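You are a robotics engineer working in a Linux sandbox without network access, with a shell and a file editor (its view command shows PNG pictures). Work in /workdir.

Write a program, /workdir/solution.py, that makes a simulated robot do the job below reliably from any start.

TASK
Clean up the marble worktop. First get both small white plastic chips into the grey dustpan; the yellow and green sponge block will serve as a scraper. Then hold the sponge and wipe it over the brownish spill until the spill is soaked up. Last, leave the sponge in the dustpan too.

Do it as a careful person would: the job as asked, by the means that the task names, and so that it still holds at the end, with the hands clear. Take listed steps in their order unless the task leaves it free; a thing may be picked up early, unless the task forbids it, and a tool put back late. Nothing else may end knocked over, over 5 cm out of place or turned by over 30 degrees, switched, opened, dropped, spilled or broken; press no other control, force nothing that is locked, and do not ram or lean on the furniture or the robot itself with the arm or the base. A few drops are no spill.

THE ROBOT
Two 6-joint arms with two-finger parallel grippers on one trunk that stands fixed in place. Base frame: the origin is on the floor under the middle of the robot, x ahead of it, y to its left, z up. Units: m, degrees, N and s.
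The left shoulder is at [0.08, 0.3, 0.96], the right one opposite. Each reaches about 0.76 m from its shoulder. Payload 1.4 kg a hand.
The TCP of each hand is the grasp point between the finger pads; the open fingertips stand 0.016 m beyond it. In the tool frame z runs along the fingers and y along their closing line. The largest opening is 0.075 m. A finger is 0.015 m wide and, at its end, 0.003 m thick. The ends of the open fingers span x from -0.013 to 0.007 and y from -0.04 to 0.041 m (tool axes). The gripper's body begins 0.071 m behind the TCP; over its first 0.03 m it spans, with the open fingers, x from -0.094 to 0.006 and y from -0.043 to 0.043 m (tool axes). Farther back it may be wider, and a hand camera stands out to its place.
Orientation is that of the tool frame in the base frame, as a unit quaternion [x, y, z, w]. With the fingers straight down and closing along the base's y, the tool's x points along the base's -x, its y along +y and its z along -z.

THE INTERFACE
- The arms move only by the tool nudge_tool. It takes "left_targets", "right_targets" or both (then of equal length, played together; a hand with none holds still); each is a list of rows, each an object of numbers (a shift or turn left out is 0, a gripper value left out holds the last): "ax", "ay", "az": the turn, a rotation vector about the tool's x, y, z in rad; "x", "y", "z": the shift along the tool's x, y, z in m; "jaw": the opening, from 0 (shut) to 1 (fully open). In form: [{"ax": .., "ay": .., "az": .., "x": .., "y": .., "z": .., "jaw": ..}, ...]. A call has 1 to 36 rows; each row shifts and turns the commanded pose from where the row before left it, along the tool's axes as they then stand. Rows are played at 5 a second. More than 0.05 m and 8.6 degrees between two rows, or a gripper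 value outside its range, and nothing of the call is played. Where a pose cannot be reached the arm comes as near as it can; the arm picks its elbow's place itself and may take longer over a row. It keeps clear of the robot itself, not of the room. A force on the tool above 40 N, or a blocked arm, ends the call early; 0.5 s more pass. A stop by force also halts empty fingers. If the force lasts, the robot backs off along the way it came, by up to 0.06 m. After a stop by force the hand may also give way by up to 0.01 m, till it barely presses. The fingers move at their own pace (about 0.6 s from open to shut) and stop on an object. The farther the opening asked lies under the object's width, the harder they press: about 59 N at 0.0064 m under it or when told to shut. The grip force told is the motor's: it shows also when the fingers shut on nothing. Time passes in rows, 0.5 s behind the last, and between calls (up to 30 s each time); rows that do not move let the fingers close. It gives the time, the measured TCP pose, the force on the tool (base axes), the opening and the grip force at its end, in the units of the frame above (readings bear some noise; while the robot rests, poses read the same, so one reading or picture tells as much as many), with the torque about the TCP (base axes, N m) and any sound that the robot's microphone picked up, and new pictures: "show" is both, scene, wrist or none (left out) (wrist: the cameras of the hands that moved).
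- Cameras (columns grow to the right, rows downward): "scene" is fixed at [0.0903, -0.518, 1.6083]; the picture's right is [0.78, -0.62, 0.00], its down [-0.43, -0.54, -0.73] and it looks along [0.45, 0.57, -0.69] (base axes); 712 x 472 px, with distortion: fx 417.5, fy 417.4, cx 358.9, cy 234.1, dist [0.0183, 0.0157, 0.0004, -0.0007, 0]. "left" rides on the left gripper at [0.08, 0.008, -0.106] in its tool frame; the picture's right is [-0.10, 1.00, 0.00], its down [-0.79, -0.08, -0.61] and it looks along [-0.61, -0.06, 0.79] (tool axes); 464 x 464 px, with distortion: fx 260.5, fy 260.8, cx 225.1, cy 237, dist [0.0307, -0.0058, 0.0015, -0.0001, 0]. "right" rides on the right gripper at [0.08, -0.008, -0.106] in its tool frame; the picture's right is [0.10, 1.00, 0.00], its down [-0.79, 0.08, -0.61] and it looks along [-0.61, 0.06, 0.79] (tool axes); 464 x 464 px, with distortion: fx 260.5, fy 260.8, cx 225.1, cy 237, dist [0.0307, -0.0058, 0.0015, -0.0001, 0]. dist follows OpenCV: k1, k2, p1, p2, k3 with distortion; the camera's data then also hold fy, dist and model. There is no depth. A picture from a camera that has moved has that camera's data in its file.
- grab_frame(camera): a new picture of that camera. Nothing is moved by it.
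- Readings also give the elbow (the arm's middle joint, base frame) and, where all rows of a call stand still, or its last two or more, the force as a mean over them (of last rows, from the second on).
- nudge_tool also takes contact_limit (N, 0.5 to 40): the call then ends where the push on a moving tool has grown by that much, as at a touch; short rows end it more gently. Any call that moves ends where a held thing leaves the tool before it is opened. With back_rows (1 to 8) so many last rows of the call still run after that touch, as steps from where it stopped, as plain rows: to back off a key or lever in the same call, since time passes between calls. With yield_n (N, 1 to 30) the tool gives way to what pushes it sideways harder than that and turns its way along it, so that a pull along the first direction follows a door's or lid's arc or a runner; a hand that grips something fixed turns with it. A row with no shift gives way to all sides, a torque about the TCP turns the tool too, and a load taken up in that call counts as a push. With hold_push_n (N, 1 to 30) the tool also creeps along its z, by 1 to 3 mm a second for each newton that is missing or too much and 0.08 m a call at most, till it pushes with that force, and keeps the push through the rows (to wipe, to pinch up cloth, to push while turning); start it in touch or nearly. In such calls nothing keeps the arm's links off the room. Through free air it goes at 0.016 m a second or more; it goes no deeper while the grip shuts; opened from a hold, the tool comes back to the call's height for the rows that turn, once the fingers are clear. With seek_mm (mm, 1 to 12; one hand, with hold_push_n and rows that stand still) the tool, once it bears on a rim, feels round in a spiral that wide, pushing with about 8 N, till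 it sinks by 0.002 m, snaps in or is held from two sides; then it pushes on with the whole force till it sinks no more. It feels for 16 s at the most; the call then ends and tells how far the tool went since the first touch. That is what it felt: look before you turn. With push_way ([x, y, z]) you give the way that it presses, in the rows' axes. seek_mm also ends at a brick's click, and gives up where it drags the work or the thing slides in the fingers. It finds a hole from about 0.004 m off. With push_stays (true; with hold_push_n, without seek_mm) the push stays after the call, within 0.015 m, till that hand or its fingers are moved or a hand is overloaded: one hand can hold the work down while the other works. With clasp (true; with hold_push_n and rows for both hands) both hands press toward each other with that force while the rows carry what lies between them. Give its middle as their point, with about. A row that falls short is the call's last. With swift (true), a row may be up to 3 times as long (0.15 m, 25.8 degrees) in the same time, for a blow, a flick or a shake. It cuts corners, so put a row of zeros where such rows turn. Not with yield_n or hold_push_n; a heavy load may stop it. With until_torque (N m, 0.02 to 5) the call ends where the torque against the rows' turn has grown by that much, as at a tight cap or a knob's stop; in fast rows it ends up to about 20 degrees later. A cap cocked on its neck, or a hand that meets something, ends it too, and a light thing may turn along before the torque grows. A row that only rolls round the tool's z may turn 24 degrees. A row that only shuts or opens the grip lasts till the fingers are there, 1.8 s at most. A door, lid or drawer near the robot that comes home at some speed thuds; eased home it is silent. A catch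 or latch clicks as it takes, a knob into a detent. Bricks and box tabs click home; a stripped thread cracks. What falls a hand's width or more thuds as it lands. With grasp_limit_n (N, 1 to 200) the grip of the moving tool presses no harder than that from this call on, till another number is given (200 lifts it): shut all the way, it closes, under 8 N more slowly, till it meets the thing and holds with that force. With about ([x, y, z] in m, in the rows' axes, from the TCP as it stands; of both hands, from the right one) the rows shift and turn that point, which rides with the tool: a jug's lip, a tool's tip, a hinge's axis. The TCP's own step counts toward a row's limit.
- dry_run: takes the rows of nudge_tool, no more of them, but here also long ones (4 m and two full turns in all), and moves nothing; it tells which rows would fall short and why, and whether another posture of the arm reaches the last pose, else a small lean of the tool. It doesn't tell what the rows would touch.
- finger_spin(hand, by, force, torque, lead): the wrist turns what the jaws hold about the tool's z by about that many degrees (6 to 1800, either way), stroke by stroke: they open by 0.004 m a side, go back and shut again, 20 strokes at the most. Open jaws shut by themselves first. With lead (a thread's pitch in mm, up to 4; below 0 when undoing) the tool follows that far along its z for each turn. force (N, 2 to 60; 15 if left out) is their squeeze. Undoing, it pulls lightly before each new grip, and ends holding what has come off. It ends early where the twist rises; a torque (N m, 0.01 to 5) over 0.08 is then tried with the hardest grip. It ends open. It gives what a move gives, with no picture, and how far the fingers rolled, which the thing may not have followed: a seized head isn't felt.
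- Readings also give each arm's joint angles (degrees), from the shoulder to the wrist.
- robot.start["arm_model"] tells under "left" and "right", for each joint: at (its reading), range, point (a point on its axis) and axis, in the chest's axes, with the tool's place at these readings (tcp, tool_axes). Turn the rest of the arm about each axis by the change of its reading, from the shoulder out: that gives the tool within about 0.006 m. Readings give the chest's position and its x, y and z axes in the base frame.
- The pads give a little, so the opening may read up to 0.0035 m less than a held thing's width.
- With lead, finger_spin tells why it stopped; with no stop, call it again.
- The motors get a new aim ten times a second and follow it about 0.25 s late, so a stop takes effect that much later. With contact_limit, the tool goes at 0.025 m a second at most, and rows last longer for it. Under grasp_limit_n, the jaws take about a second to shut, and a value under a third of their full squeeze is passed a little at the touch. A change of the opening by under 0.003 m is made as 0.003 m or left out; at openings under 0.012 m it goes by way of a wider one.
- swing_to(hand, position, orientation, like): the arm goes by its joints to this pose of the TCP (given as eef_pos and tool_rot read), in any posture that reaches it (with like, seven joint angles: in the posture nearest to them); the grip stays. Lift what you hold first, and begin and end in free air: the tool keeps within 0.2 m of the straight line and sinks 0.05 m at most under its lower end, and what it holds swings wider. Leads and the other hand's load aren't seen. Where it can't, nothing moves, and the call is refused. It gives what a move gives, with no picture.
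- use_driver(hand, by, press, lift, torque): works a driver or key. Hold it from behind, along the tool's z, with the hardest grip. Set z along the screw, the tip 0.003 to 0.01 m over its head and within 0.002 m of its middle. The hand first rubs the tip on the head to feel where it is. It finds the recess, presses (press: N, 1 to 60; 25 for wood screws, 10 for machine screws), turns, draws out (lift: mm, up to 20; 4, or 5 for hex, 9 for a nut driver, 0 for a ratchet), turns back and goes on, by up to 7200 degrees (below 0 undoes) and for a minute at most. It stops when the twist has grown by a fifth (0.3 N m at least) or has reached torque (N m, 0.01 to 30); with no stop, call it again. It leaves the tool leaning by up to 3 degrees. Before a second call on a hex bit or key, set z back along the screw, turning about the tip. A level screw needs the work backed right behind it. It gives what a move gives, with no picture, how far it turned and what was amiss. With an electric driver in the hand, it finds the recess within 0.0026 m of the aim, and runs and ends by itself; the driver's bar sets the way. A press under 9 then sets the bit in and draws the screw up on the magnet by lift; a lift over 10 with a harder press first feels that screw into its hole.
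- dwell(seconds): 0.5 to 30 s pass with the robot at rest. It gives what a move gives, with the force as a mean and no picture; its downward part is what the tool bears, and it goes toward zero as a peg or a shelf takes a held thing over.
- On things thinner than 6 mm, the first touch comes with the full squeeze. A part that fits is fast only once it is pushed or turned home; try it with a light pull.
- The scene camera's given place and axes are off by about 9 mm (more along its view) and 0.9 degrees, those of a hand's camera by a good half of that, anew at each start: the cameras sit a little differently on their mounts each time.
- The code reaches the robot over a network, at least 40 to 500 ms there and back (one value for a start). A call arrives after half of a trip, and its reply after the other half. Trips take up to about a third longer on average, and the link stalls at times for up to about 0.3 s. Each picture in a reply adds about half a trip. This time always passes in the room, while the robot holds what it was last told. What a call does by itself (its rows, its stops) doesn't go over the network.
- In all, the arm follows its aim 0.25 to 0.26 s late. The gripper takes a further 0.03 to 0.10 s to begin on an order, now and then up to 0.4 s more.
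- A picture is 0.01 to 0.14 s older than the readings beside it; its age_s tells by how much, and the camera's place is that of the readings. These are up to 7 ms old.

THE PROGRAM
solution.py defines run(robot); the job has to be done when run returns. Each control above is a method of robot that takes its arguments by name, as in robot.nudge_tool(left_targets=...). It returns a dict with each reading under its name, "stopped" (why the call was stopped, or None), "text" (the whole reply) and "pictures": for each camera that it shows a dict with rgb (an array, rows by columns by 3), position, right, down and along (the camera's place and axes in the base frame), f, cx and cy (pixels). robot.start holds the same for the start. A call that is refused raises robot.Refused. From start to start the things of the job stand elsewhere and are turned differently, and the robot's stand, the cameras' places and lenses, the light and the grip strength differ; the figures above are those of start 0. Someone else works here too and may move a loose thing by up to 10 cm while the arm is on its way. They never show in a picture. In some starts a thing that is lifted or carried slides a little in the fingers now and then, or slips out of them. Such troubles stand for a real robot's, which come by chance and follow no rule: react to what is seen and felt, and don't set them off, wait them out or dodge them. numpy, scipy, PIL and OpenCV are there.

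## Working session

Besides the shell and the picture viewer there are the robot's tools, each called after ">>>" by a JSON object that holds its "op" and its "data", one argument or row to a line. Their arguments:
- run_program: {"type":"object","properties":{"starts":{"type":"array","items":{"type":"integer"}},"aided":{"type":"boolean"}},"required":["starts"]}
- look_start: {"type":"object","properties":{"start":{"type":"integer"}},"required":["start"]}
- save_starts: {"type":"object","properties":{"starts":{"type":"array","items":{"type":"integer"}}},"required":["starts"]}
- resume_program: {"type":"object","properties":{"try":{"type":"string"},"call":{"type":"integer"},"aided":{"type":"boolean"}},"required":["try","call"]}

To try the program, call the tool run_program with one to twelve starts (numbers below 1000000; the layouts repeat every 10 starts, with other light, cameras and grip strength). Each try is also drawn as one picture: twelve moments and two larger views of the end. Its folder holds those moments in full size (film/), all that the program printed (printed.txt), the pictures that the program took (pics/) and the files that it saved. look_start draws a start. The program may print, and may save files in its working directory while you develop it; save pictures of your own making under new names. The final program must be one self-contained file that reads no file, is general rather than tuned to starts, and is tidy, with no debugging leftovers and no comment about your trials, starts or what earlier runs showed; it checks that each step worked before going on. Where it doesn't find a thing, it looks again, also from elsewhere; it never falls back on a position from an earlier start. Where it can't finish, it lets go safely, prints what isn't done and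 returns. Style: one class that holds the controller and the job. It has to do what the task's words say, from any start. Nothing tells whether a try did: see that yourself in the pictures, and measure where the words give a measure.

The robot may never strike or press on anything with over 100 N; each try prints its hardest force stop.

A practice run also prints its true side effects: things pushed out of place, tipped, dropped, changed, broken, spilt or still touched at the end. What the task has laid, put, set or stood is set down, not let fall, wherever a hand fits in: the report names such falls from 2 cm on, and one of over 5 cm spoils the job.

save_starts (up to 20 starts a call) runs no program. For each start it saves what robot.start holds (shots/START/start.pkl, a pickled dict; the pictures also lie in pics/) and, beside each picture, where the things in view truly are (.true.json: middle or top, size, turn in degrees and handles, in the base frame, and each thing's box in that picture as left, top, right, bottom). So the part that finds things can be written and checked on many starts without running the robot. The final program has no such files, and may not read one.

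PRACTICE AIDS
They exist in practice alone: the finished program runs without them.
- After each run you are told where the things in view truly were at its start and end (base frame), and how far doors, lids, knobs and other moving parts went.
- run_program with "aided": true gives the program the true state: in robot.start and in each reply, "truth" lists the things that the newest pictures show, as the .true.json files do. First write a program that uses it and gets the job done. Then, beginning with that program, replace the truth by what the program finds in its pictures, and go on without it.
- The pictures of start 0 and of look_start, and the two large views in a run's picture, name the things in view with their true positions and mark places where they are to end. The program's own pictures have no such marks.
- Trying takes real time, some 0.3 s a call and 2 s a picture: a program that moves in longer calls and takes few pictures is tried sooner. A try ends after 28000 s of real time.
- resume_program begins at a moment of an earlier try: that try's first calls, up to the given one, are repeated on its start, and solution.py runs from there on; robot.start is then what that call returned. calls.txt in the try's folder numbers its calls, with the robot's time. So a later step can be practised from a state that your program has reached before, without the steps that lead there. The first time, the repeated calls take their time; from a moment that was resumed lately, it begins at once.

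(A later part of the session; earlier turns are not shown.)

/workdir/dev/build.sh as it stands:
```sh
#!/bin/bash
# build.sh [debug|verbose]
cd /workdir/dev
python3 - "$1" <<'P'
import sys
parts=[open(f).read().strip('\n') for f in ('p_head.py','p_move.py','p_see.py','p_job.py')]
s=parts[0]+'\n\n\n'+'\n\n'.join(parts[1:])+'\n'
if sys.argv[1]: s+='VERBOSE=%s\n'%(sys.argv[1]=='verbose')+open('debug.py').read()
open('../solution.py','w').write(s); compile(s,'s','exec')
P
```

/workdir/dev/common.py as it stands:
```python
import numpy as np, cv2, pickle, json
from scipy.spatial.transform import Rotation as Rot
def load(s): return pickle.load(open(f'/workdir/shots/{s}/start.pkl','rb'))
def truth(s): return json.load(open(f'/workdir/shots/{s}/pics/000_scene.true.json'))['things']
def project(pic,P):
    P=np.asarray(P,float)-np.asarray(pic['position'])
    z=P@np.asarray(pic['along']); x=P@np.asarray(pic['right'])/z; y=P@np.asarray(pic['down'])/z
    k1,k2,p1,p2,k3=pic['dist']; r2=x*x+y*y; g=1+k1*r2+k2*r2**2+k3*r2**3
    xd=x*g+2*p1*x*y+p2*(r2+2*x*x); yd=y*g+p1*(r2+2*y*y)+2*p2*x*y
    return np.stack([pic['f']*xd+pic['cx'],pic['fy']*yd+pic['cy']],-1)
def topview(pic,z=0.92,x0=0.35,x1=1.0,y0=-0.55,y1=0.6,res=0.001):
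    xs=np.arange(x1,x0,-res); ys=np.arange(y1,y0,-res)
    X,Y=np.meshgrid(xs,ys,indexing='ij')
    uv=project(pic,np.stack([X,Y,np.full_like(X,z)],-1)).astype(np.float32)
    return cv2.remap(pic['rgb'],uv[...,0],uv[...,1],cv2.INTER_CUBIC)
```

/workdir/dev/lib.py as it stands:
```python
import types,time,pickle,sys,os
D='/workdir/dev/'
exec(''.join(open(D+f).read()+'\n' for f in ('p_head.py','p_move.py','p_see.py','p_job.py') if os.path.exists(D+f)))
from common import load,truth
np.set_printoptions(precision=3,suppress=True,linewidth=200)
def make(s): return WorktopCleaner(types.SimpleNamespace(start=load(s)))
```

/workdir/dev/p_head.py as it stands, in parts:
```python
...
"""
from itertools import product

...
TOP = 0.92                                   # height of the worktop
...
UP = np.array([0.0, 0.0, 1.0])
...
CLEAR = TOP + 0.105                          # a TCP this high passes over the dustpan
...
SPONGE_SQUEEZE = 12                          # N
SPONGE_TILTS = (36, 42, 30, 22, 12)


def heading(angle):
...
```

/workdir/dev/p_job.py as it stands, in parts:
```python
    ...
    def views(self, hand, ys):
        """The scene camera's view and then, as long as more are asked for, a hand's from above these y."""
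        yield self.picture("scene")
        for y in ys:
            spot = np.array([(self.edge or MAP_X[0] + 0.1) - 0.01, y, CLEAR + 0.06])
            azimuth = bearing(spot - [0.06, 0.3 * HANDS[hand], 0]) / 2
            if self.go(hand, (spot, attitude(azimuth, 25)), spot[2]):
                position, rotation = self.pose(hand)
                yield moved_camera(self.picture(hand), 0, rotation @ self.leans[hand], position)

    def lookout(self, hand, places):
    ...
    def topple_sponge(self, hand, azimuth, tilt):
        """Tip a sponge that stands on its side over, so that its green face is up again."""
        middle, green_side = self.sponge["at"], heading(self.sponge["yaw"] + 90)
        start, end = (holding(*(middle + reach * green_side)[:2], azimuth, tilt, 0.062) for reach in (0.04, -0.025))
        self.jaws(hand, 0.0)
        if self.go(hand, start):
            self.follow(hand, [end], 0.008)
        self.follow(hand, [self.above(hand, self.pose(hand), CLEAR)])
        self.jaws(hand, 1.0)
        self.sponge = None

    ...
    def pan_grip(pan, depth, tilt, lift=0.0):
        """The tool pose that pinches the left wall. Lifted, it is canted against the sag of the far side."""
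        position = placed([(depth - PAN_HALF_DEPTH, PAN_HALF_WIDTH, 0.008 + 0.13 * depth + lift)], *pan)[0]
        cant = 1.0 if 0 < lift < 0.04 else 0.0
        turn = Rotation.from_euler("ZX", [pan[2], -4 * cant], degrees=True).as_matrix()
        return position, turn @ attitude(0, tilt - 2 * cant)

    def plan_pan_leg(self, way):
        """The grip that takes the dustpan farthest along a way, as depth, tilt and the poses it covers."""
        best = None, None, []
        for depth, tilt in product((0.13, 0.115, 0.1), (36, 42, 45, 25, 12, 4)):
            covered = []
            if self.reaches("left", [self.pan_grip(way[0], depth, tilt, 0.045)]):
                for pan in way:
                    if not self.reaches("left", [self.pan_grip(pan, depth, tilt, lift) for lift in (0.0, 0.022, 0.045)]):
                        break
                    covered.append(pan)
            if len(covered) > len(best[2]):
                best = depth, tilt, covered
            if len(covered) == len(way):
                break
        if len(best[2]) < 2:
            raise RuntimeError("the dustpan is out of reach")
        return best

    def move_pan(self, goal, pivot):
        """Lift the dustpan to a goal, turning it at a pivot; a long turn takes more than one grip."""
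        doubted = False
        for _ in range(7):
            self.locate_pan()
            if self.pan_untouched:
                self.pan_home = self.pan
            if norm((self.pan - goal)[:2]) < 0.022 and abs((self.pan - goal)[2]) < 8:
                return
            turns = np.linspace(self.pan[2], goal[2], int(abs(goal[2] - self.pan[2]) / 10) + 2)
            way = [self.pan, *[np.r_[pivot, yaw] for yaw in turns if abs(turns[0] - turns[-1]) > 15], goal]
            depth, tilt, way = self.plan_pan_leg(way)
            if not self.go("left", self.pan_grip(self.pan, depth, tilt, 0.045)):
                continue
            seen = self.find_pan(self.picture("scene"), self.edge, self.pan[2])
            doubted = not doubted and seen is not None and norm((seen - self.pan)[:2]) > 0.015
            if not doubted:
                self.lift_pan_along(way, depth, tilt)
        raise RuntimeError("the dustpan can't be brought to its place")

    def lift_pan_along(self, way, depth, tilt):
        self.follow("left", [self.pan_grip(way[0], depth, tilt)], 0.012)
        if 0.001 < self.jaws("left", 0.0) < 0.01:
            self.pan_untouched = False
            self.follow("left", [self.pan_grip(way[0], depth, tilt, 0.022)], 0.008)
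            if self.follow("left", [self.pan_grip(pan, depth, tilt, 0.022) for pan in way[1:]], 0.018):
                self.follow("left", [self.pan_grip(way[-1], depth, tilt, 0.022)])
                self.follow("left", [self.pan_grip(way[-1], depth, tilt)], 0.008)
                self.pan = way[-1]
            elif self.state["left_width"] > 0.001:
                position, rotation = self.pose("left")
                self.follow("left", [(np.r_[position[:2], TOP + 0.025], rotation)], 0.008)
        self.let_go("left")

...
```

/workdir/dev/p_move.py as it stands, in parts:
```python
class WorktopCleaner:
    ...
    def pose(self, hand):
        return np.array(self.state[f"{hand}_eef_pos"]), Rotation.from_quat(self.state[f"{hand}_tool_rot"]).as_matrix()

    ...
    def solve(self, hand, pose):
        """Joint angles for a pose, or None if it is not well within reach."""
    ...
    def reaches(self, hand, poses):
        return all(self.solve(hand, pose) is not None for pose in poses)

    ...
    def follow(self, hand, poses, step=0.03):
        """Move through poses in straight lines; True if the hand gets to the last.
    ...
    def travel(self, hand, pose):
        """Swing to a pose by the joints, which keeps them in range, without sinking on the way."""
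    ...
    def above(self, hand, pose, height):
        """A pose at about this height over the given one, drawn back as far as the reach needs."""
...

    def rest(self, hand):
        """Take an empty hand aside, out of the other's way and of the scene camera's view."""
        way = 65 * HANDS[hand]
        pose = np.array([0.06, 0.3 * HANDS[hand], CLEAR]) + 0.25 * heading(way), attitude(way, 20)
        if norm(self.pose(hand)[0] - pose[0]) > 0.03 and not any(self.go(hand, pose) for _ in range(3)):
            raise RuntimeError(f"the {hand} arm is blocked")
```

```bash
cd /workdir/dev; cat > t10.py <<'E'
from lib import *
j=make(1)
for px in (0.56,0.51):
  print(px)
  for tilt in (0,4,8,12,18,25,30,36,42):
    row=[]
    for yaw in (30,40,50,55,60,65,70,75,80,85,90):
        qs=[j.solve('left',j.pan_grip(np.array([px,0.11,yaw]),0.13,tilt,l)) for l in (0,0.022,0.045)]
        row.append(''.join('.' if q is None else 'X' for q in qs)+('   ' if qs[0] is None else '%3d'%np.degrees(qs[0][3])))
    print('%2d'%tilt,' | '.join(row))
E
python3 t10.py
```

```text
0.56
 0 ...    | ...    | XX. 83 | XX. 81 | XX. 79 | XX. 78 | XX. 77 | XX. 76 | XX. 75 | XXX 75 | XXX 74
 4 ...    | X.. 84 | XX. 80 | XX. 79 | XX. 78 | XX. 77 | XX. 77 | XX. 76 | XX. 76 | XX. 77 | XX. 77
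 8 X.. 84 | XX. 79 | XX. 77 | XX. 76 | XX. 76 | XX. 76 | XX. 77 | XX. 77 | XX. 78 | XX. 79 | XX. 80
12 XX. 76 | XX. 74 | XX. 74 | XX. 74 | XX. 75 | XX. 76 | XX. 77 | XX. 78 | XX. 79 | XX. 81 | XX. 83
18 XXX 67 | XXX 67 | XXX 69 | XXX 71 | XXX 73 | XX. 75 | XX. 77 | XX. 80 | XX. 82 | XX. 85 | ...   
25 XXX 57 | XXX 60 | XXX 65 | XXX 68 | XXX 71 | XX. 74 | XX. 78 | XX. 82 | .X.    | ...    | ...   
30 XXX 50 | XXX 55 | XXX 62 | XXX 66 | XXX 70 | XX. 74 | XX. 79 | XX. 84 | ...    | ...    | ...   
36 XXX 42 | XXX 49 | XXX 58 | XXX 63 | XXX 69 | XX. 75 | XX. 81 | .X.    | ...    | ...    | ...   
42 XXX 34 | XXX 42 | XXX 54 | XXX 61 | XXX 68 | XX. 76 | XX. 83 | ...    | ...    | ...    | ...   
0.51
 0 X.. 82 | XX. 78 | XX. 75 | XXX 74 | XXX 73 | XXX 72 | XXX 71 | XXX 71 | XXX 70 | XXX 70 | XXX 70
 4 XX. 77 | XXX 74 | XXX 72 | XXX 72 | XXX 71 | XXX 71 | XXX 71 | XXX 71 | XXX 72 | XXX 72 | XXX 72
 8 XXX 72 | XXX 70 | XXX 70 | XXX 70 | XXX 70 | XXX 71 | XXX 71 | XXX 72 | XXX 73 | XXX 74 | XX. 75
12 XXX 67 | XXX 67 | XXX 68 | XXX 68 | XXX 69 | XXX 71 | XXX 72 | XXX 73 | XXX 75 | XX. 76 | ...   
18 XXX 60 | XXX 62 | XXX 65 | XXX 66 | XXX 68 | XXX 71 | XXX 73 | XX. 75 | XX. 78 | XX. 80 | ...   
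25 XXX 52 | XXX 56 | XXX 61 | XXX 64 | XXX 67 | XXX 71 | XXX 74 | XX. 78 | XX. 82 | ...    | ...   
30 XXX 46 | XXX 52 | XXX 59 | XXX 63 | XXX 67 | XXX 72 | XX. 76 | XX. 80 | XX. 85 | ...    | ...   
36 XXX 39 | XXX 47 | XXX 56 | XXX 61 | XXX 67 | XXX 73 | XX. 78 | XX. 84 | ...    | ...    | ...   
42 XXX 32 | XXX 41 | XXX 53 | XXX 60 | XXX 67 | XXX 74 | XX. 81 | ...    | ...    | ...    | ...   
```

```bash
cd /workdir/dev; python3 - <<'E'
s=open('p_move.py').read()
a=s.index('    def go('); b=s.index('    def rest(')
s=s[:a]+'''    def rise(self, hand, height):
        position, rotation = self.pose(hand)
        if position[2] > height - 0.012:
            return True
        first = position + min(0.022, height - position[2]) * UP, rotation
        return self.follow(hand, [first, self.above(hand, first, height)], 0.022)

    def go(self, hand, pose, height=CLEAR):
        """Rise to a height, cross over to a pose and come down to it; True if the hand gets there."""
        over = self.above(hand, pose, height)
        return (self.rise(hand, height) and self.travel(hand, over)
                and (norm(over[0] - pose[0]) < 0.002 or self.follow(hand, [pose])))

'''+s[b:]
open('p_move.py','w').write(s)
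s=open('p_job.py').read()
s=s.replace('''        position, rotation = self.pose(hand)
        self.follow(hand, [(np.r_[position[:2], max(position[2], TOP + 0.07)], rotation)], 0.015)
''','''        self.rise(hand, TOP + 0.075)
''')
s=s.replace("self.follow(hand, [self.above(hand, self.pose(hand), CLEAR)])","self.rise(hand, CLEAR)")
a=s.index('        best = None, None, []'); b=s.index('        if len(best[2]) < 2')
s=s[:a]+'''        way = [pan for pan in way if abs(pan[2] - way[0][2]) < (46 if abs(way[-1][2] - way[0][2]) > 60 else 61)]
        best = None, None, []
        for depth, tilt in product((0.13, 0.115, 0.1), (36, 42, 45, 25, 6)):
            covered = list(takewhile(lambda pan: self.reaches(
                "left", [self.pan_grip(pan, depth, tilt, lift) for lift in (0.0, PAN_LIFT)]), way))
            if len(covered) > len(best[2]):
                best = depth, tilt, covered
'''+s[b:]
s=s.replace("tilt, 0.022)","tilt, PAN_LIFT)").replace("cant = 1.0 if 0 < lift < 0.04 else 0.0","cant = lift / PAN_LIFT")
s=s.replace('self.go("left", self.pan_grip(self.pan, depth, tilt, 0.045))','self.go("left", self.above("left", self.pan_grip(self.pan, depth, tilt), TOP + 0.075))')
s=s.replace('''    def plan_pan_leg(self, way):
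        """The grip that takes the dustpan farthest along a way, as depth, tilt and the poses it covers."""''','''    def plan_pan_leg(self, way):
        """The grip for the first half of a long turn or all of a short one: depth, tilt and the poses covered."""''')
open('p_job.py','w').write(s)
s=open('p_head.py').read()
s=s.replace('import product','import product, takewhile').replace('SPONGE_TILTS = (36, 42, 30, 22, 12)\n','SPONGE_TILTS = (36, 42, 30, 22, 12)\nPAN_LIFT = 0.022\n')
open('p_head.py','w').write(s)
E
python3 t9.py; ./build.sh verbose
```

```text
[-0.     0.005 -0.   ]
  leg 0.13 36 [ 0.51  0.11 45.  ] 0.1s
  leg 0.13 6 [ 0.51  0.11 90.  ] 0.3s
  leg 0.13 6 [ 0.51  0.11 45.  ] 0.1s
  leg 0.13 36 [0.567 0.04  0.   ] 0.2s
0 hand [  0.502  -0.07  -15.   ] 0.0s 247 [array([ 0.648, -0.13 ,  0.92 ]), array([ 0.648, -0.298,  0.92 ])]
    42 0.86 [ 0.657 -0.202 20.   ] [ 0.622 -0.107 32.485] [ 0.53  0.06 24.  ] 0.2s
    42 0.97 [ 0.657 -0.37  20.   ] [ 0.596 -0.199 17.403] [ 0.528  0.06  12.   ] 0.1s
    36 1.04 [ 0.644 -0.202 10.   ] [ 0.627 -0.106 34.533] [ 0.53  0.06 24.  ] 0.3s
    36 1.04 [ 0.644 -0.37  10.   ] [ 0.61  -0.195 16.339] [ 0.515  0.06  24.   ] 0.1s
  leg 0.115 45 [ 0.56  0.11 45.  ] 0.1s
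  leg 0.13 6 [ 0.56  0.11 90.  ] 0.2s
  leg 0.13 6 [ 0.56  0.11 45.  ] 0.1s
  leg 0.115 45 [ 0.617 -0.06   0.   ] 0.2s
1 hand [  0.542  -0.08  -30.   ] 0.2s 294 [array([ 0.636, -0.285,  0.92 ]), array([ 0.546, -0.377,  0.92 ])]
    42 1.26 [ 0.632 -0.357 10.   ] [ 0.614 -0.185  0.413] [ 0.565  0.06  24.   ] 0.3s
    42 1.68 [  0.497  -0.43  -30.   ] [  0.593  -0.235 -12.288] [ 0.565  0.06  24.   ] 0.1s
    36 2.59 [  0.497  -0.434 -20.   ] [  0.568  -0.229 -11.229] [ 0.547  0.04  24.   ] 0.6s
    36 3.45 [ 0.609 -0.355  0.   ] [ 0.607 -0.188  6.759] [ 0.547  0.04  24.   ] 0.6s
2 hand [  0.502  -0.07  -15.   ] 0.0s 360 [array([ 0.584, -0.17 ,  0.92 ]), array([ 0.619, -0.295,  0.92 ])]
    42 0.94 [  0.556  -0.237 -10.   ] [ 0.574 -0.128  5.521] [ 0.543  0.06  12.   ] 0.2s
    42 0.91 [ 0.615 -0.367 10.   ] [ 0.583 -0.195 12.215] [ 0.528  0.06  12.   ] 0.1s
    36 1.03 [  0.556  -0.237 -10.   ] [ 0.575 -0.128  9.278] [ 0.515  0.06  24.   ] 0.3s
    36 1.09 [ 0.615 -0.367 10.   ] [ 0.588 -0.192  9.002] [ 0.515  0.06  24.   ] 0.1s
3 hand [  0.502  -0.07  -15.   ] 0.0s 378 [array([ 0.553, -0.315,  0.92 ]), array([ 0.624, -0.283,  0.92 ])]
    42 1.16 [ 0.537 -0.386  0.   ] [ 0.543 -0.202 -3.732] [ 0.528  0.06  12.   ] 0.3s
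    42 0.93 [ 0.62  -0.355 10.   ] [ 0.588 -0.189 14.302] [ 0.528  0.06  12.   ] 0.1s
    36 1.26 [ 0.537 -0.386  0.   ] [ 0.539 -0.203  0.178] [ 0.513  0.06  12.   ] 0.3s
    36 1.03 [ 0.62  -0.355 10.   ] [ 0.592 -0.186 11.074] [ 0.515  0.06  24.   ] 0.1s
4 hand [  0.502  -0.07  -15.   ] 0.0s 347 [array([ 0.48 , -0.227,  0.92 ]), array([ 0.595, -0.157,  0.92 ])]
    42 0.68 [ 0.591 -0.229 10.   ] [ 0.572 -0.123 14.627] [ 0.528  0.06  12.   ] 0.2s
    42 1.24 [  0.431  -0.28  -30.   ] [  0.506  -0.152 -22.328] [ 0.528  0.06  12.   ] 0.1s
    36 0.78 [ 0.591 -0.229 10.   ] [ 0.574 -0.121 11.397] [ 0.515  0.06  24.   ] 0.3s
    36 1.41 [  0.431  -0.28  -30.   ] [  0.511  -0.148 -24.621] [ 0.515  0.06  24.   ] 0.1s
5 hand [  0.502  -0.07  -15.   ] 0.0s 312 [array([ 0.661, -0.21 ,  0.92 ]), array([ 0.644, -0.325,  0.92 ])]
    42 1.36 [ 0.643 -0.4   20.   ] [ 0.58  -0.216 14.54 ] [ 0.517  0.058 12.   ] 0.2s
    42 0.81 [ 0.67  -0.282 20.   ] [ 0.621 -0.15  22.598] [ 0.53  0.06 24.  ] 0.1s
    36 2.40 [ 0.63  -0.399 10.   ] [ 0.586 -0.215 20.239] [ 0.502  0.058 12.   ] 0.4s
    36 1.32 [ 0.647 -0.284 10.   ] [ 0.618 -0.153 24.752] [ 0.52   0.055 24.   ] 0.2s
6 hand [  0.502  -0.07  -15.   ] 0.0s 341 [array([ 0.658, -0.285,  0.92 ]), array([ 0.463, -0.243,  0.92 ])]
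    42 1.02 [ 0.654 -0.357 10.   ] [ 0.618 -0.188 19.97 ] [ 0.515  0.06  24.   ] 0.3s
    42 1.30 [  0.414  -0.296 -30.   ] [  0.497  -0.158 -25.763] [ 0.528  0.06  12.   ] 0.1s
    36 1.35 [ 0.644 -0.359 10.   ] [ 0.608 -0.192 19.97 ] [ 0.505  0.055 24.   ] 0.3s
    36 1.45 [  0.414  -0.296 -30.   ] [  0.492  -0.161 -21.427] [ 0.513  0.06  12.   ] 0.1s
7 hand [  0.502  -0.07  -15.   ] 0.0s 452 [array([ 0.47 , -0.252,  0.92 ]), array([ 0.532, -0.324,  0.92 ])]
    42 1.29 [  0.421  -0.305 -30.   ] [  0.503  -0.165 -22.917] [ 0.528  0.06  12.   ] 0.3s
    42 1.20 [  0.504  -0.391 -10.   ] [ 0.537 -0.206 -6.85 ] [ 0.528  0.06  12.   ] 0.1s
    36 1.47 [  0.421  -0.305 -30.   ] [  0.508  -0.161 -25.187] [ 0.515  0.06  24.   ] 0.3s
    36 1.37 [  0.504  -0.391 -10.   ] [ 0.533 -0.207 -3.071] [ 0.513  0.06  12.   ] 0.1s
8 hand [ 0.502 -0.06   0.   ] 0.0s 238 [array([ 0.52 , -0.132,  0.92 ]), array([ 0.544, -0.175,  0.92 ])]
    42 2.40 [  0.516  -0.242 -10.   ] [ 0.537 -0.128 -6.062] [ 0.528  0.06  12.   ] 0.2s
    42 0.99 [  0.481  -0.193 -20.   ] [  0.517  -0.1   -19.118] [ 0.528  0.06  12.   ] 0.1s
    36 2.51 [ 0.528 -0.245  0.   ] [ 0.53  -0.129 -1.38 ] [ 0.513  0.06  12.   ] 0.2s
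    36 1.09 [  0.492  -0.199 -10.   ] [  0.511  -0.103 -12.817] [ 0.513  0.06  12.   ] 0.1s
9 hand [  0.502  -0.07  -15.   ] 0.0s 330 [array([ 0.597, -0.217,  0.92 ]), array([ 0.63, -0.27,  0.92])]
    42 2.42 [ 0.639 -0.342 20.   ] [ 0.585 -0.184 14.714] [ 0.528  0.06  12.   ] 0.2s
    42 0.74 [ 0.593 -0.289 10.   ] [ 0.57  -0.154 10.176] [ 0.528  0.06  12.   ] 0.1s
    36 2.49 [ 0.626 -0.342 10.   ] [ 0.597 -0.18  13.658] [ 0.515  0.06  24.   ] 0.3s
    36 0.98 [ 0.593 -0.289 10.   ] [ 0.573 -0.152  6.983] [ 0.515  0.06  24.   ] 0.1s
```

>>> {"op": "run_program", "data": {
  "starts": [0],
  "aided": true
}}

```text
start 0: the program ran to its end; ended at 279 s after 188 calls; force stops 0; side effects: dustpan was pushed out of place; picture: runs/008_start0/film.png
truly, at the start (base frame, m): corner block middle [0.648, -0.13, 0.928], turned 149.0 degrees; dustpan middle [0.628, 0.04, 0.952], turned -180.0 degrees; corner block middle [0.648, -0.298, 0.928], turned 171.0 degrees; sponge middle [0.528, 0.438, 0.936]; top near drawer runner middle [0.705, -0.356, 0.818], slid to 0.0 (shut 0.0, open 0.4)
truly, at the end (base frame, m): corner block middle [0.527, 0.117, 0.932], turned -159.0 degrees; dustpan middle [0.508, 0.196, 0.952], turned -84.0 degrees; corner block middle [0.612, 0.001, 0.928], turned -73.0 degrees; sponge middle [0.497, -0.049, 0.936]
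truly, parts that move: top near drawer runner slides from 0 (shut) to 400 (open) mm: 0 at the start, 0 to 0 on the way, 0 at the end; worktop drill trigger slides from 0 (shut) to 7 (open) mm: -0 at the start, -0 to -0 on the way, -0 at the end; middle near drawer runner slides from 0 (shut) to 400 (open) mm: 0 at the start, 0 to 0 on the way, 0 at the end
at [ 0.169 -0.528  1.026] err [ 3. -2.  1.] rot [ 1.   0.1 -0.5] F [2.2, -0.8, 2.2] w 0.0749
[171] find_pan -> [ 0.514  0.137 97.   ] 
[171] chips_in -> ([0.529 0.12  0.92 ], [ 0.45  -0.006  0.92 ]) 
[171 248s] take_sponge right (42)
 [172] r True at [ 0.476 -0.045  1.031] err [-6. -0.  6.] rot [-0.8 -0.1  0.3] F [-7.2, -8.5, -5.4] w 0.0749
 [173] r True at [ 0.483 -0.041  0.993] err [2. 3. 3.] rot [-0.2 -0.2  0.1] F [2.0, 1.3, 1.9] w 0.0749
 [174] sight_sponge -> {at=[ 0.5   -0.051  0.921], yaw=-14.31, misfit=0.00345, standing=False, lean=[-0.055 -0.052], whole=True} 
 [175] r True at [ 0.483 -0.046  0.965] err [-0.  0. -7.] rot [ 0.7  0.4 -0.7] F [1.9, 3.5, 2.1] w 0.0749
 [176] r True at [ 0.483 -0.047  0.966] err [ 1. -1. -6.] rot [ 0.6  0.3 -0.2] F [5.4, 4.6, 1.6] w 0.0749
 [177] r True at [ 0.484 -0.047  0.974] err [ 1. -1.  1.] rot [-0.1 -0.2 -0.1] F [-0.1, -0.3, -2.4] w 0.0749
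 [178] sight_sponge -> {at=[ 0.505 -0.052  0.918], yaw=165.3, misfit=0.006586, standing=False, lean=[-0.078 -0.212], whole=True} 
 [179] r True at [ 0.487 -0.047  0.952] err [-1.  0.  9.] rot [-0.6 -0.7  0.6] F [4.6, 5.1, 2.1] w 0.0749
 [180] jaws -> 0.0296 
 [181] r True at [ 0.487 -0.048  0.975] err [-2. -1. -3.] rot [ 0.3  0.6 -0.5] F [-2.5, -2.1, -1.9] w 0.025
     TRUE sponge [0.498, -0.05, 0.955]   0.974
IOU 1.0 14449 5248
 [182] holds_sponge -> True 
[183] chips_in -> ([0.529 0.12  0.92 ], [ 0.45  -0.006  0.92 ]) 
[183 266s] scrape_once
 [183] plan_stroke -> (inf, None) 2.9s
Stopped: a chip is out of reach. Not done: scrape the chips into the dustpan; put the dustpan back; wipe up the spill; leave the sponge in the dustpan.
[184] r True at [ 0.488 -0.048  0.961] err [0. 0. 5.] rot [-0.1 -0.1  0.2] F [2.0, 3.1, 2.5] w 0.025
[184 270s] let_go right
 [185] jaws -> 0.0749 
 [186] r True at [ 0.487 -0.047  0.993] err [ 0.  0. -2.] rot [-0.2 -0.1  0.1] F [-4.2, -4.0, -2.9] w 0.0749
[187] r True at [ 0.487 -0.047  1.028] err [-1.  0.  2.] rot [-0.2 -0.1  0.1] F [-8.1, -8.8, -5.3] w 0.0749
[188] r True at [ 0.166 -0.53   1.026] err [ 1. -4.  1.] rot [ 0.8 -0.7  0.3] F [2.0, -3.1, 3.2] w 0.0749
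mounts {'left': array([-0.003, -0.005, -0.001]), 'right': array([-0.006, -0.   ,  0.002])} leans {'left': array([-0.294, -3.2  ,  0.271]), 'right': array([ 1.737, -3.642, -1.6  ])} scene [-0.001  0.003 -0.008 -0.008  0.008 -0.013] edge 0.4427500000000001 undone ['scrape the chips into the dustpan', 'put the dustpan back', 'wipe up the spill', 'leave the sponge in the dustpan'] time 279.3
```

```bash
cd /workdir; cut -c1-190 runs/008_start0/printed.txt | sed -n 1,330p | grep -v "True at" 
```

```text
    TRUE corner [0.648, -0.13, 0.928] 149.0 0 [0.92, 0.936]
    TRUE dustpa [0.628, 0.04, 0.952] -180.0 0 [0.92, 0.984] C=[0.567 0.04  0.952]
    TRUE corner [0.648, -0.298, 0.928] 171.0 0 [0.92, 0.936]
    TRUE sponge [0.528, 0.438, 0.936]   0.952
[7] find_edge -> [-0.015  0.451] 
[7 10s] align_hand_camera left
 [9] jaws -> 0.0148 
 [11] jaws -> 0.0749 
[13 19s] align_hand_camera right
 [15] jaws -> 0.0148 
 [17] jaws -> 0.0749 
[19 28s] align_scene_camera left
 [20] sponge_in -> {at=[0.533 0.475 0.92 ], yaw=56.84, misfit=0.007811, standing=False, lean=[0. 0.], whole=True} 
 [23] sight_sponge -> {at=[0.528 0.436 0.92 ], yaw=54.89, misfit=0.001519, standing=False, lean=[ 0.026 -0.041], whole=True} 
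 [27] sight_sponge -> {at=[0.528 0.435 0.92 ], yaw=55.06, misfit=0.001846, standing=False, lean=[ 0.028 -0.045], whole=True} 
 [30] sponge_in -> {at=[0.533 0.475 0.92 ], yaw=57.14, misfit=0.007001, standing=False, lean=[0. 0.], whole=True} 
 [31] find_edge -> [-0.015  0.449] 
[32] find_pan -> [ 0.573  0.038 -0.5  ] 
[32 40s] place_sponge left 0.5183 0.45 10
 [32 40s] take_sponge left (36, 42, 30, 22)
  [35] sight_sponge -> {at=[0.528 0.436 0.92 ], yaw=55.05, misfit=0.001697, standing=False, lean=[ 0.027 -0.046], whole=True} 
  [37] sight_sponge -> {at=[0.528 0.437 0.92 ], yaw=55.14, misfit=0.002003, standing=False, lean=[ 0.027 -0.045], whole=True} 
  [39] jaws -> 0.0413 
      TRUE sponge [0.527, 0.438, 0.951]   0.971
IOU 1.0 11770 5245
  [41] holds_sponge -> True 
     TRUE sponge [0.519, 0.452, 0.959]   0.978
IOU 0.9770423125261835 11826 5337
 [45] holds_sponge -> True 
 [47 60s] let_go left
  [48] jaws -> 0.0749 
     TRUE sponge [0.519, 0.453, 0.936]   0.952
 [50] sight_sponge -> {at=[0.52  0.451 0.921], yaw=9.549, misfit=0.001891, standing=False, lean=[ 0.022 -0.037], whole=True} 
[50 62s] move_pan [ 0.516  0.11  90.   ] [0.516 0.11 ]
 [53] find_pan -> [ 0.573  0.038 -0.5  ] 
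 [56] find_pan -> [ 0.575  0.038 -0.25 ] 
 [56 74s] lift_pan_along ([ 0.573  0.038 -0.5  ], [ 0.516  0.11  -0.5  ], [0.516 0.11  8.55 ], [ 0.516  0.11  17.6  ]) 0.13 36
  [58] jaws -> 0.0027 
  [62 85s] let_go left
   [63] jaws -> 0.0749 
     TRUE dustpa [0.555, 0.149, 0.952] -134.0 0 [0.92, 0.984] C=[0.512 0.105 0.952]
 [67] find_pan -> [ 0.519  0.104 46.75 ] 
 [70] find_pan -> [ 0.518  0.104 46.75 ] 
 [70 97s] lift_pan_along ([ 0.519  0.104 46.75 ], [ 0.516  0.11  46.75 ], [ 0.516  0.11  55.4  ], [ 0.516  0.11  64.05 ]) 0.13 6
  [72] jaws -> 0.0027 
  [76 108s] let_go left
   [77] jaws -> 0.0749 
     TRUE dustpa [0.517, 0.167, 0.952] -89.0 0 [0.92, 0.984] C=[0.518 0.106 0.952]
 [81] find_pan -> [ 0.524  0.1   90.25 ] 
[82] chips_in -> ([ 0.66  -0.303  0.92 ], [ 0.657 -0.132  0.92 ]) 
[82] handover_spot -> [  0.508  -0.08  -15.   ] 
[82 116s] place_sponge left 0.5083 -0.08 -15
 [82 116s] take_sponge left (42)
  [85] sight_sponge -> {at=[0.521 0.45  0.919], yaw=9.446, misfit=0.001917, standing=False, lean=[ 0.014 -0.041], whole=True} 
  [87] sight_sponge -> {at=[0.52  0.45  0.919], yaw=9.146, misfit=0.002904, standing=False, lean=[ 0.019 -0.037], whole=True} 
  [89] jaws -> 0.0394 
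      TRUE sponge [0.517, 0.452, 0.944]   0.964
IOU 1.0 11744 4492
  [91] holds_sponge -> True 
     TRUE sponge [0.506, -0.085, 0.963]   0.983
IOU 0.9332687807633342 12215 4966
 [95] holds_sponge -> True 
 [97 140s] let_go left
  [98] jaws -> 0.0745 
     TRUE sponge [0.507, -0.088, 0.936]   0.952
 [100] sight_sponge -> {at=[ 0.511 -0.081  0.921], yaw=-15.45, misfit=0.0018, standing=False, lean=[-0.008 -0.056], whole=True} 
[102 151s] align_scene_camera right
 [103] sponge_in -> {at=[ 0.515 -0.09   0.92 ], yaw=-13.71, misfit=0.004738, standing=False, lean=[0. 0.], whole=True} 
 [106] sight_sponge -> {at=[ 0.507 -0.087  0.922], yaw=166.4, misfit=0.002663, standing=False, lean=[-0.045 -0.041], whole=True} 
 [109] sponge_in -> {at=[ 0.515 -0.09   0.92 ], yaw=-13.75, misfit=0.004898, standing=False, lean=[0. 0.], whole=True} 
 [110] find_edge -> [-0.005  0.443] 
[111] find_pan -> [ 0.519  0.108 90.   ] 
[112] chips_in -> ([ 0.649 -0.3    0.92 ], [ 0.648 -0.131  0.92 ]) 
[113 163s] take_sponge right (42)
 [116] sight_sponge -> {at=[ 0.511 -0.089  0.921], yaw=166.6, misfit=0.002991, standing=False, lean=[-0.052 -0.086], whole=True} 
 [118] sight_sponge -> {at=[ 0.513 -0.091  0.917], yaw=164.7, misfit=0.006585, standing=False, lean=[-0.072 -0.231], whole=True} 
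 [120] jaws -> 0.0331 
     TRUE sponge [0.506, -0.09, 0.949]   0.969
IOU 1.0 15067 5579
 [122] holds_sponge -> True 
[123] chips_in -> ([ 0.649 -0.3    0.92 ], [ 0.648 -0.131  0.92 ]) 
[123 179s] scrape_once
 [123] plan_stroke -> (0.7509, <(25, 3)>) 
     TRUE sponge [0.652, -0.205, 0.962]   0.982
IOU 0.9665661465845025 14931 5475
 [127] holds_sponge -> True 
     TRUE sponge [0.536, 0.048, 0.944]   0.963
IOU 0.9394590495449949 15623 6362
 [137] holds_sponge -> True 
 [137 197s] lookout right <(12, 3)>
      TRUE sponge [0.504, -0.524, 0.958]   0.978
IOU 0.9581937644936872 15332 5997
  [141] holds_sponge -> True 
     TRUE corner [0.53, 0.088, 0.933] -149.0 90 [0.924, 0.941]
     TRUE dustpa [0.508, 0.192, 0.952] -85.0 0 [0.92, 0.984] C=[0.513 0.131 0.952]
 [142] find_pan -> [ 0.514  0.133 95.75 ] 
 [142] chips_in -> ([ 0.649 -0.3    0.92 ], [0.532 0.091 0.92 ]) 
[142 204s] scrape_once
 [142] plan_stroke -> (1.019, <(25, 3)>) 
     TRUE sponge [0.638, -0.376, 0.963]   0.983
IOU 0.9662408759124088 15103 5900
 [145] holds_sponge -> True 
     TRUE sponge [0.536, 0.079, 0.947]   0.969
IOU 0.8443007480664384 14025 4821
 [155] holds_sponge -> True 
 [155 223s] lookout right <(12, 3)>
      TRUE sponge [0.505, -0.526, 0.959]   0.979
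IOU 0.9232266164469555 15570 6574
  [159] holds_sponge -> True 
     TRUE corner [0.527, 0.117, 0.932] -159.0 90 [0.924, 0.94]
     TRUE dustpa [0.508, 0.196, 0.952] -84.0 0 [0.92, 0.984] C=[0.514 0.135 0.952]
     TRUE corner [0.612, 0.001, 0.928] -73.0 90 [0.92, 0.936]
 [160] find_pan -> [ 0.514  0.137 97.   ] 
 [160] chips_in -> ([0.529 0.12  0.92 ]) 
[160] handover_spot -> [  0.503  -0.05  -15.   ] 
[160 230s] place_sponge right 0.5028 -0.05 -15
     TRUE sponge [0.498, -0.049, 0.965]   0.985
IOU 0.9251201619023527 15373 6541
 [163] holds_sponge -> True 
 [165 238s] let_go right
  [166] jaws -> 0.0749 
     TRUE sponge [0.498, -0.049, 0.936]   0.952
 [168] sight_sponge -> {at=[ 0.499 -0.049  0.922], yaw=165.9, misfit=0.003136, standing=False, lean=[-0.051 -0.054], whole=True} 
[171] find_pan -> [ 0.514  0.137 97.   ] 
[171] chips_in -> ([0.529 0.12  0.92 ], [ 0.45  -0.006  0.92 ]) 
[171 248s] take_sponge right (42)
 [174] sight_sponge -> {at=[ 0.5   -0.051  0.921], yaw=-14.31, misfit=0.00345, standing=False, lean=[-0.055 -0.052], whole=True} 
 [178] sight_sponge -> {at=[ 0.505 -0.052  0.918], yaw=165.3, misfit=0.006586, standing=False, lean=[-0.078 -0.212], whole=True} 
 [180] jaws -> 0.0296 
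     TRUE sponge [0.498, -0.05, 0.955]   0.974
IOU 1.0 14449 5248
 [182] holds_sponge -> True 
[183] chips_in -> ([0.529 0.12  0.92 ], [ 0.45  -0.006  0.92 ]) 
[183 266s] scrape_once
 [183] plan_stroke -> (inf, None) 2.9s
Stopped: a chip is out of reach. Not done: scrape the chips into the dustpan; put the dustpan back; wipe up the spill; leave the sponge in the dustpan.
[184 270s] let_go right
 [185] jaws -> 0.0749 
mounts {'left': array([-0.003, -0.005, -0.001]), 'right': array([-0.006, -0.   ,  0.002])} leans {'left': array([-0.294, -3.2  ,  0.271]), 'right': array([ 1.737, -3.642, -1.6  ])} scene [-0
```

View /workdir/runs/008_start0/film.png

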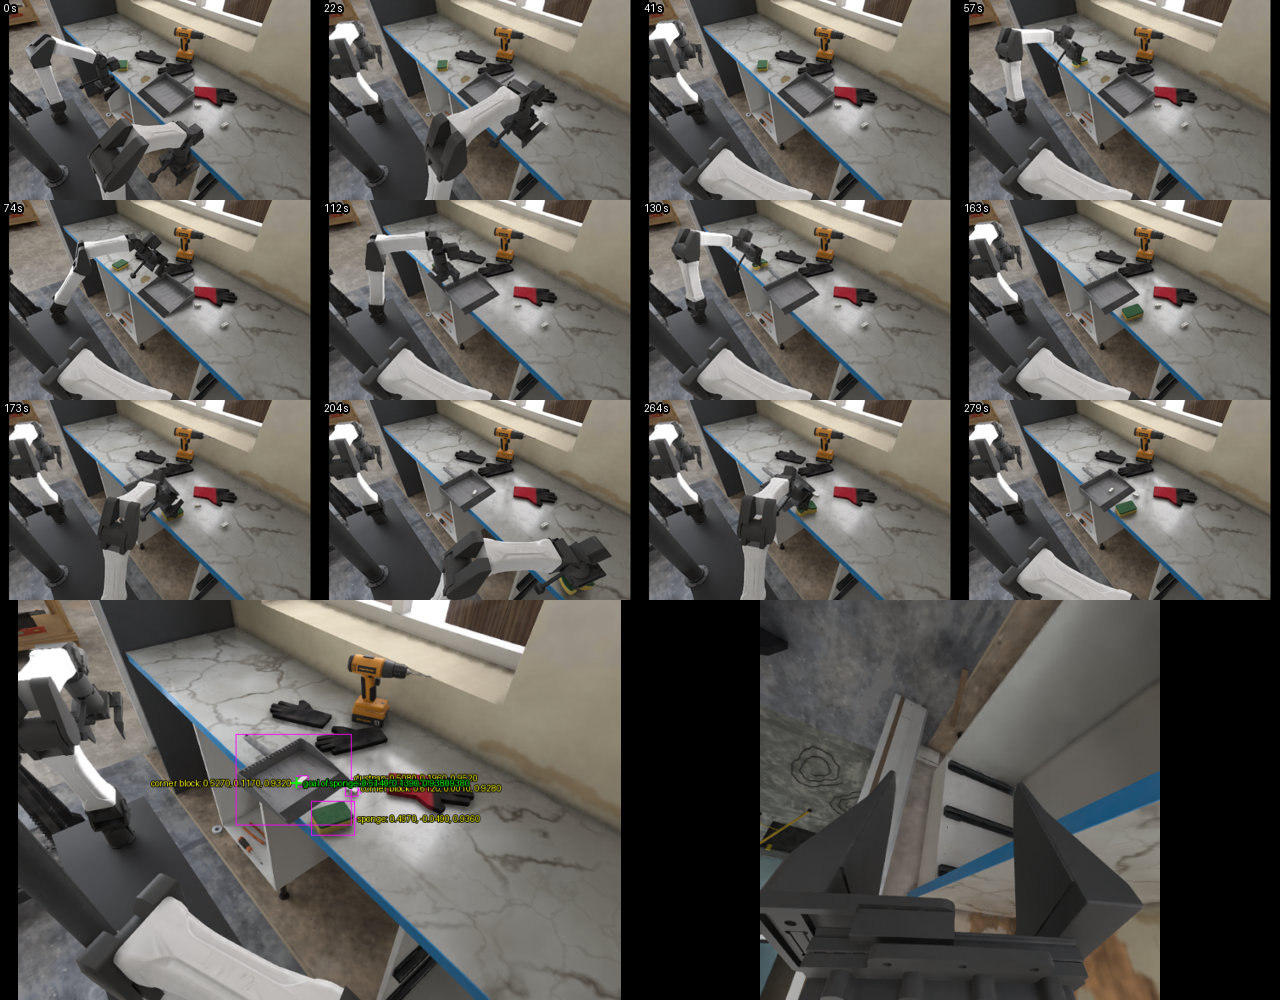

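```bash
cd /workdir; grep -E "^ *\[(11[4-9]|12[0-9]|13[0-7]|14[3-9]|15[0-5]|5[4-9]|6[0-2]|7[0-6]|3[6-9]|4[0-7])\] [lr] " runs/008_start0/printed.txt | cut -c1-150; ls runs/008_start0/pics | grep png | tr '\n' ' '; python3 - <<'E'
import cv2,numpy as np,glob
f=sorted(glob.glob('/workdir/runs/008_start0/pics/*right.png'))
ims=[cv2.imread(x)[::-1,::-1] for x in f[2:10]]
s=sorted(glob.glob('/workdir/runs/008_start0/pics/*scene.png'))
sc=[cv2.resize(cv2.imread(x)[150:305,270:580],(928,464),interpolation=cv2.INTER_CUBIC) for x in s[-3:-1]]
cv2.imwrite('/tmp/v.png',cv2.resize(np.vstack([np.hstack(ims[:4]),np.hstack(ims[4:]),np.hstack(sc)]),None,fx=0.8,fy=0.8,interpolation=cv2.INTER_AREA))
E
```

```text
  [36] l True at [0.518 0.422 0.971] err [ 0.  1. -0.] rot [-0.3 -0.1 -0.1] F [1.7, -0.1, 2.0] w 0.0749
  [38] l True at [0.517 0.422 0.942] err [-1. -1.  0.] rot [-0.1  0.1 -0. ] F [1.2, -0.1, 1.1] w 0.0749
  [40] l True at [0.516 0.421 0.958] err [-2. -0. -7.] rot [-0.4  0.5  0.5] F [-2.7, -0.4, -2.1] w 0.0382
 [42] l True at [0.516 0.421 0.976] err [1. 0. 1.] rot [-0.   0.  -0.1] F [0.7, -0.1, -1.2] w 0.0382
 [43] l True at [0.501 0.446 0.975] err [ 1. -1. -0.] rot [-0.2  0.6 -0.1] F [3.9, 1.0, 1.8] w 0.0382
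 [44] l True at [0.5   0.447 0.966] err [-1.  0.  1.] rot [0.2 0.2 0. ] F [2.1, 0.0, 0.5] w 0.0382
 [46] l True at [0.502 0.448 0.955] err [1. 1. 3.] rot [-0.1 -0.8  0.1] F [3.8, 1.7, 2.2] w 0.0382
 [47] l True at [0.5   0.447 0.946] err [-0.  0.  7.] rot [ 0.1 -0.7  0.1] F [-0.3, -0.6, 0.7] w 0.0382
 [54] l True at [0.574 0.16  1.024] err [-5. -3. -1.] rot [ 0.1  0.5 -0. ] F [-4.2, 1.6, -1.9] w 0.0749
 [55] l True at [0.595 0.161 0.999] err [1. 1. 4.] rot [-0.1 -0.2 -0.2] F [-9.4, 2.6, -2.9] w 0.0749
  [57] l True at [0.599 0.159 0.937] err [ 5. -0. -8.] rot [-0.1  0.4 -0.2] F [7.3, -2.4, 1.9] w 0.0749
  [59] l True at [0.585 0.166 0.954] err [ -9.   6. -13.] rot [-2.2  2.6  1.7] F [-11.6, 2.7, -6.6] w 0.0027
  [60] l True at [0.44  0.21  0.957] err [ -5.  -1. -10.] rot [-0.1  2.1  1. ] F [-4.3, 2.5, -6.4] w 0.0027
  [61] l True at [0.444 0.21  0.964] err [-1. -0. -3.] rot [-0.1  0.2  0.2] F [-2.4, 1.5, -5.2] w 0.0027
  [62] l True at [0.445 0.212 0.953] err [1. 1. 8.] rot [ 0.4  0.1 -0.5] F [-3.2, 1.9, -3.1] w 0.0027
  [71] l True at [0.447 0.202 0.941] err [ 3.  0. -4.] rot [-0.2  0.2 -0.1] F [4.1, -1.5, 2.2] w 0.0749
  [73] l True at [0.437 0.205 0.952] err [ -6.   4. -15.] rot [-3.4  0.4 -0.3] F [7.0, -1.7, -1.3] w 0.0027
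  [74] l True at [0.393 0.131 0.971] err [-2.  1.  4.] rot [0.1 1.  0.1] F [0.0, 0.7, -3.9] w 0.0027
  [75] l True at [0.392 0.13  0.971] err [-2. -0.  4.] rot [0.3 0.5 0. ] F [-3.3, 2.1, -4.2] w 0.0027
  [76] l True at [0.395 0.129 0.946] err [ 1. -1.  1.] rot [ 0.3 -0.  -0.2] F [-3.1, 1.6, -3.5] w 0.0027
 [114] r True at [ 0.485 -0.082  1.027] err [-4.  1.  2.] rot [ 0.   0.3 -0.1] F [-6.8, -6.4, -4.0] w 0.0749
 [115] r True at [ 0.491 -0.08   0.987] err [ 2.  3. -3.] rot [-0.3  0.   0. ] F [4.4, 4.1, 2.0] w 0.0749
 [117] r True at [ 0.493 -0.085  0.969] err [-0.  0. -3.] rot [0.4 0.1 0. ] F [2.9, 3.6, 0.7] w 0.0749
 [119] r True at [ 0.497 -0.087  0.95 ] err [ 1. -0.  8.] rot [-0.1 -0.6  0.1] F [-0.4, 1.4, 1.1] w 0.0749
 [121] r True at [ 0.496 -0.089  0.966] err [ -3.  -2. -10.] rot [ 0.8  1.1 -0.6] F [-2.4, 0.0, -1.1] w 0.0304
 [124] r True at [ 0.497 -0.089  0.987] err [ 0. -0.  1.] rot [ 0.1 -0.  -0.1] F [0.8, 1.7, -1.9] w 0.0304
 [125] r True at [ 0.635 -0.211  0.995] err [-4. -2.  8.] rot [ 0.1 -0.5  0.3] F [-5.6, 0.2, -1.7] w 0.0304
 [126] r True at [ 0.642 -0.208  0.981] err [ 2.  0. -0.] rot [-0.2 -0.   0.2] F [-10.0, -1.2, -3.9] w 0.0304
 [128] r True at [ 0.645 -0.207  0.957] err [5. 1. 1.] rot [-0.2 -0.2 -0. ] F [7.4, 0.3, 2.5] w 0.0304
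 [129] r True at [ 0.643 -0.208  0.957] err [3. 1. 1.] rot [ 0.1 -1.4 -0.2] F [8.4, -0.2, 3.7] w 0.0304
 [130] r True at [ 0.641 -0.209  0.957] err [1. 0. 1.] rot [ 0.  -0.8 -0. ] F [-8.1, 0.3, -2.7] w 0.0304
 [131] r True at [ 0.623 -0.155  0.956] err [ 3. -8.  0.] rot [2.  0.7 0. ] F [-3.0, -1.8, -0.6] w 0.0304
 [132] r True at [ 0.59  -0.088  0.957] err [-2.  2.  1.] rot [-1.1 -0.  -0.3] F [10.1, 2.1, 3.6] w 0.0304
 [133] r True at [ 0.554 -0.024  0.957] err [-1. -3. -1.] rot [0.5 0.3 0.2] F [-1.3, -3.0, -1.5] w 0.0304
 [134] r True at [0.527 0.032 0.963] err [-7.  6.  5.] rot [-1.3  0.6  0.3] F [-6.0, -5.0, -1.8] w 0.0304
 [135] r True at [0.525 0.047 0.962] err [ 2. -4.  4.] rot [ 0.1 -0.5 -0.2] F [-5.2, -5.7, -0.3] w 0.0304
 [136] r True at [0.527 0.043 0.962] err [-3.  7. -1.] rot [ 0.3 -0.4  0.1] F [-6.7, -3.9, -0.7] w 0.0304
 [143] r True at [ 0.626 -0.377  0.999] err [-1. -2. 12.] rot [ 0.8 -1.3 -0.3] F [-12.5, 1.7, -5.3] w 0.0304
 [144] r True at [ 0.628 -0.377  0.984] err [ 0. -2.  2.] rot [ 0.3 -0.2 -0.1] F [5.0, -0.8, 1.8] w 0.0304
 [146] r True at [ 0.629 -0.376  0.957] err [ 1. -1.  1.] rot [-0.2 -0.1 -0.1] F [0.9, -0.3, 2.8] w 0.0304
 [147] r True at [ 0.623 -0.318  0.956] err [ 7. -6. -0.] rot [ 0.8 -1.2 -0.4] F [4.5, -1.9, 2.7] w 0.0304
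 [148] r True at [ 0.602 -0.239  0.956] err [-1.  2.  0.] rot [-0.4  0.3  0.2] F [3.2, -1.2, 1.7] w 0.0304
 [149] r True at [ 0.592 -0.187  0.955] err [-1.  1. -0.] rot [0.2 0.2 0.2] F [3.3, -0.9, 2.0] w 0.0304
 [150] r True at [ 0.57  -0.114  0.958] err [-7.  3.  2.] rot [-1.   0.3  0.1] F [-6.3, -3.2, -1.8] w 0.0304
 [151] r True at [ 0.56  -0.048  0.957] err [ 1. -1.  2.] rot [-0.3 -0.3 -0.2] F [-6.4, -4.6, -2.6] w 0.0304
 [152] r True at [0.546 0.011 0.967] err [ 4.  1. 10.] rot [ 0.1 -1.3  0.7] F [2.7, 0.2, 2.9] w 0.0304
 [153] r True at [0.523 0.083 0.968] err [ 3.  3. 11.] rot [-0.7 -2.3  0.6] F [-8.7, -9.0, -0.3] w 0.0304
 [154] r True at [0.526 0.074 0.963] err [ 1.  9. -1.] rot [-0.1 -0.9  0.5] F [7.2, 7.5, 5.7] w 0.0304
000_left.png 000_right.png 000_scene.png 008_scene.png 011_left.png 014_left.png 019_right.png 021_right.png 024_scene.png 027_left.png 032_left.png 036_scene.png 037_scene.png 038_scene.png 041_left.png 044_left.png 049_left.png 054_left.png 059_left.png 063_scene.png 067_scene.png 080_scene.png 083_scene.png 096_scene.png 097_scene.png 100_left.png 103_left.png 108_left.png 113_left.png 118_left.png 122_scene.png 125_right.png 129_scene.png 130_scene.png 131_scene.png 132_scene.png 133_scene.png 136_right.png 138_right.png 143_right.png 144_scene.png 148_right.png 159_right.png 164_right.png 165_scene.png 168_right.png 179_right.png 184_right.png 185_scene.png 188_right.png 193_right.png 197_scene.png 200_right.png 204_right.png 209_right.png 210_scene.png 
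```

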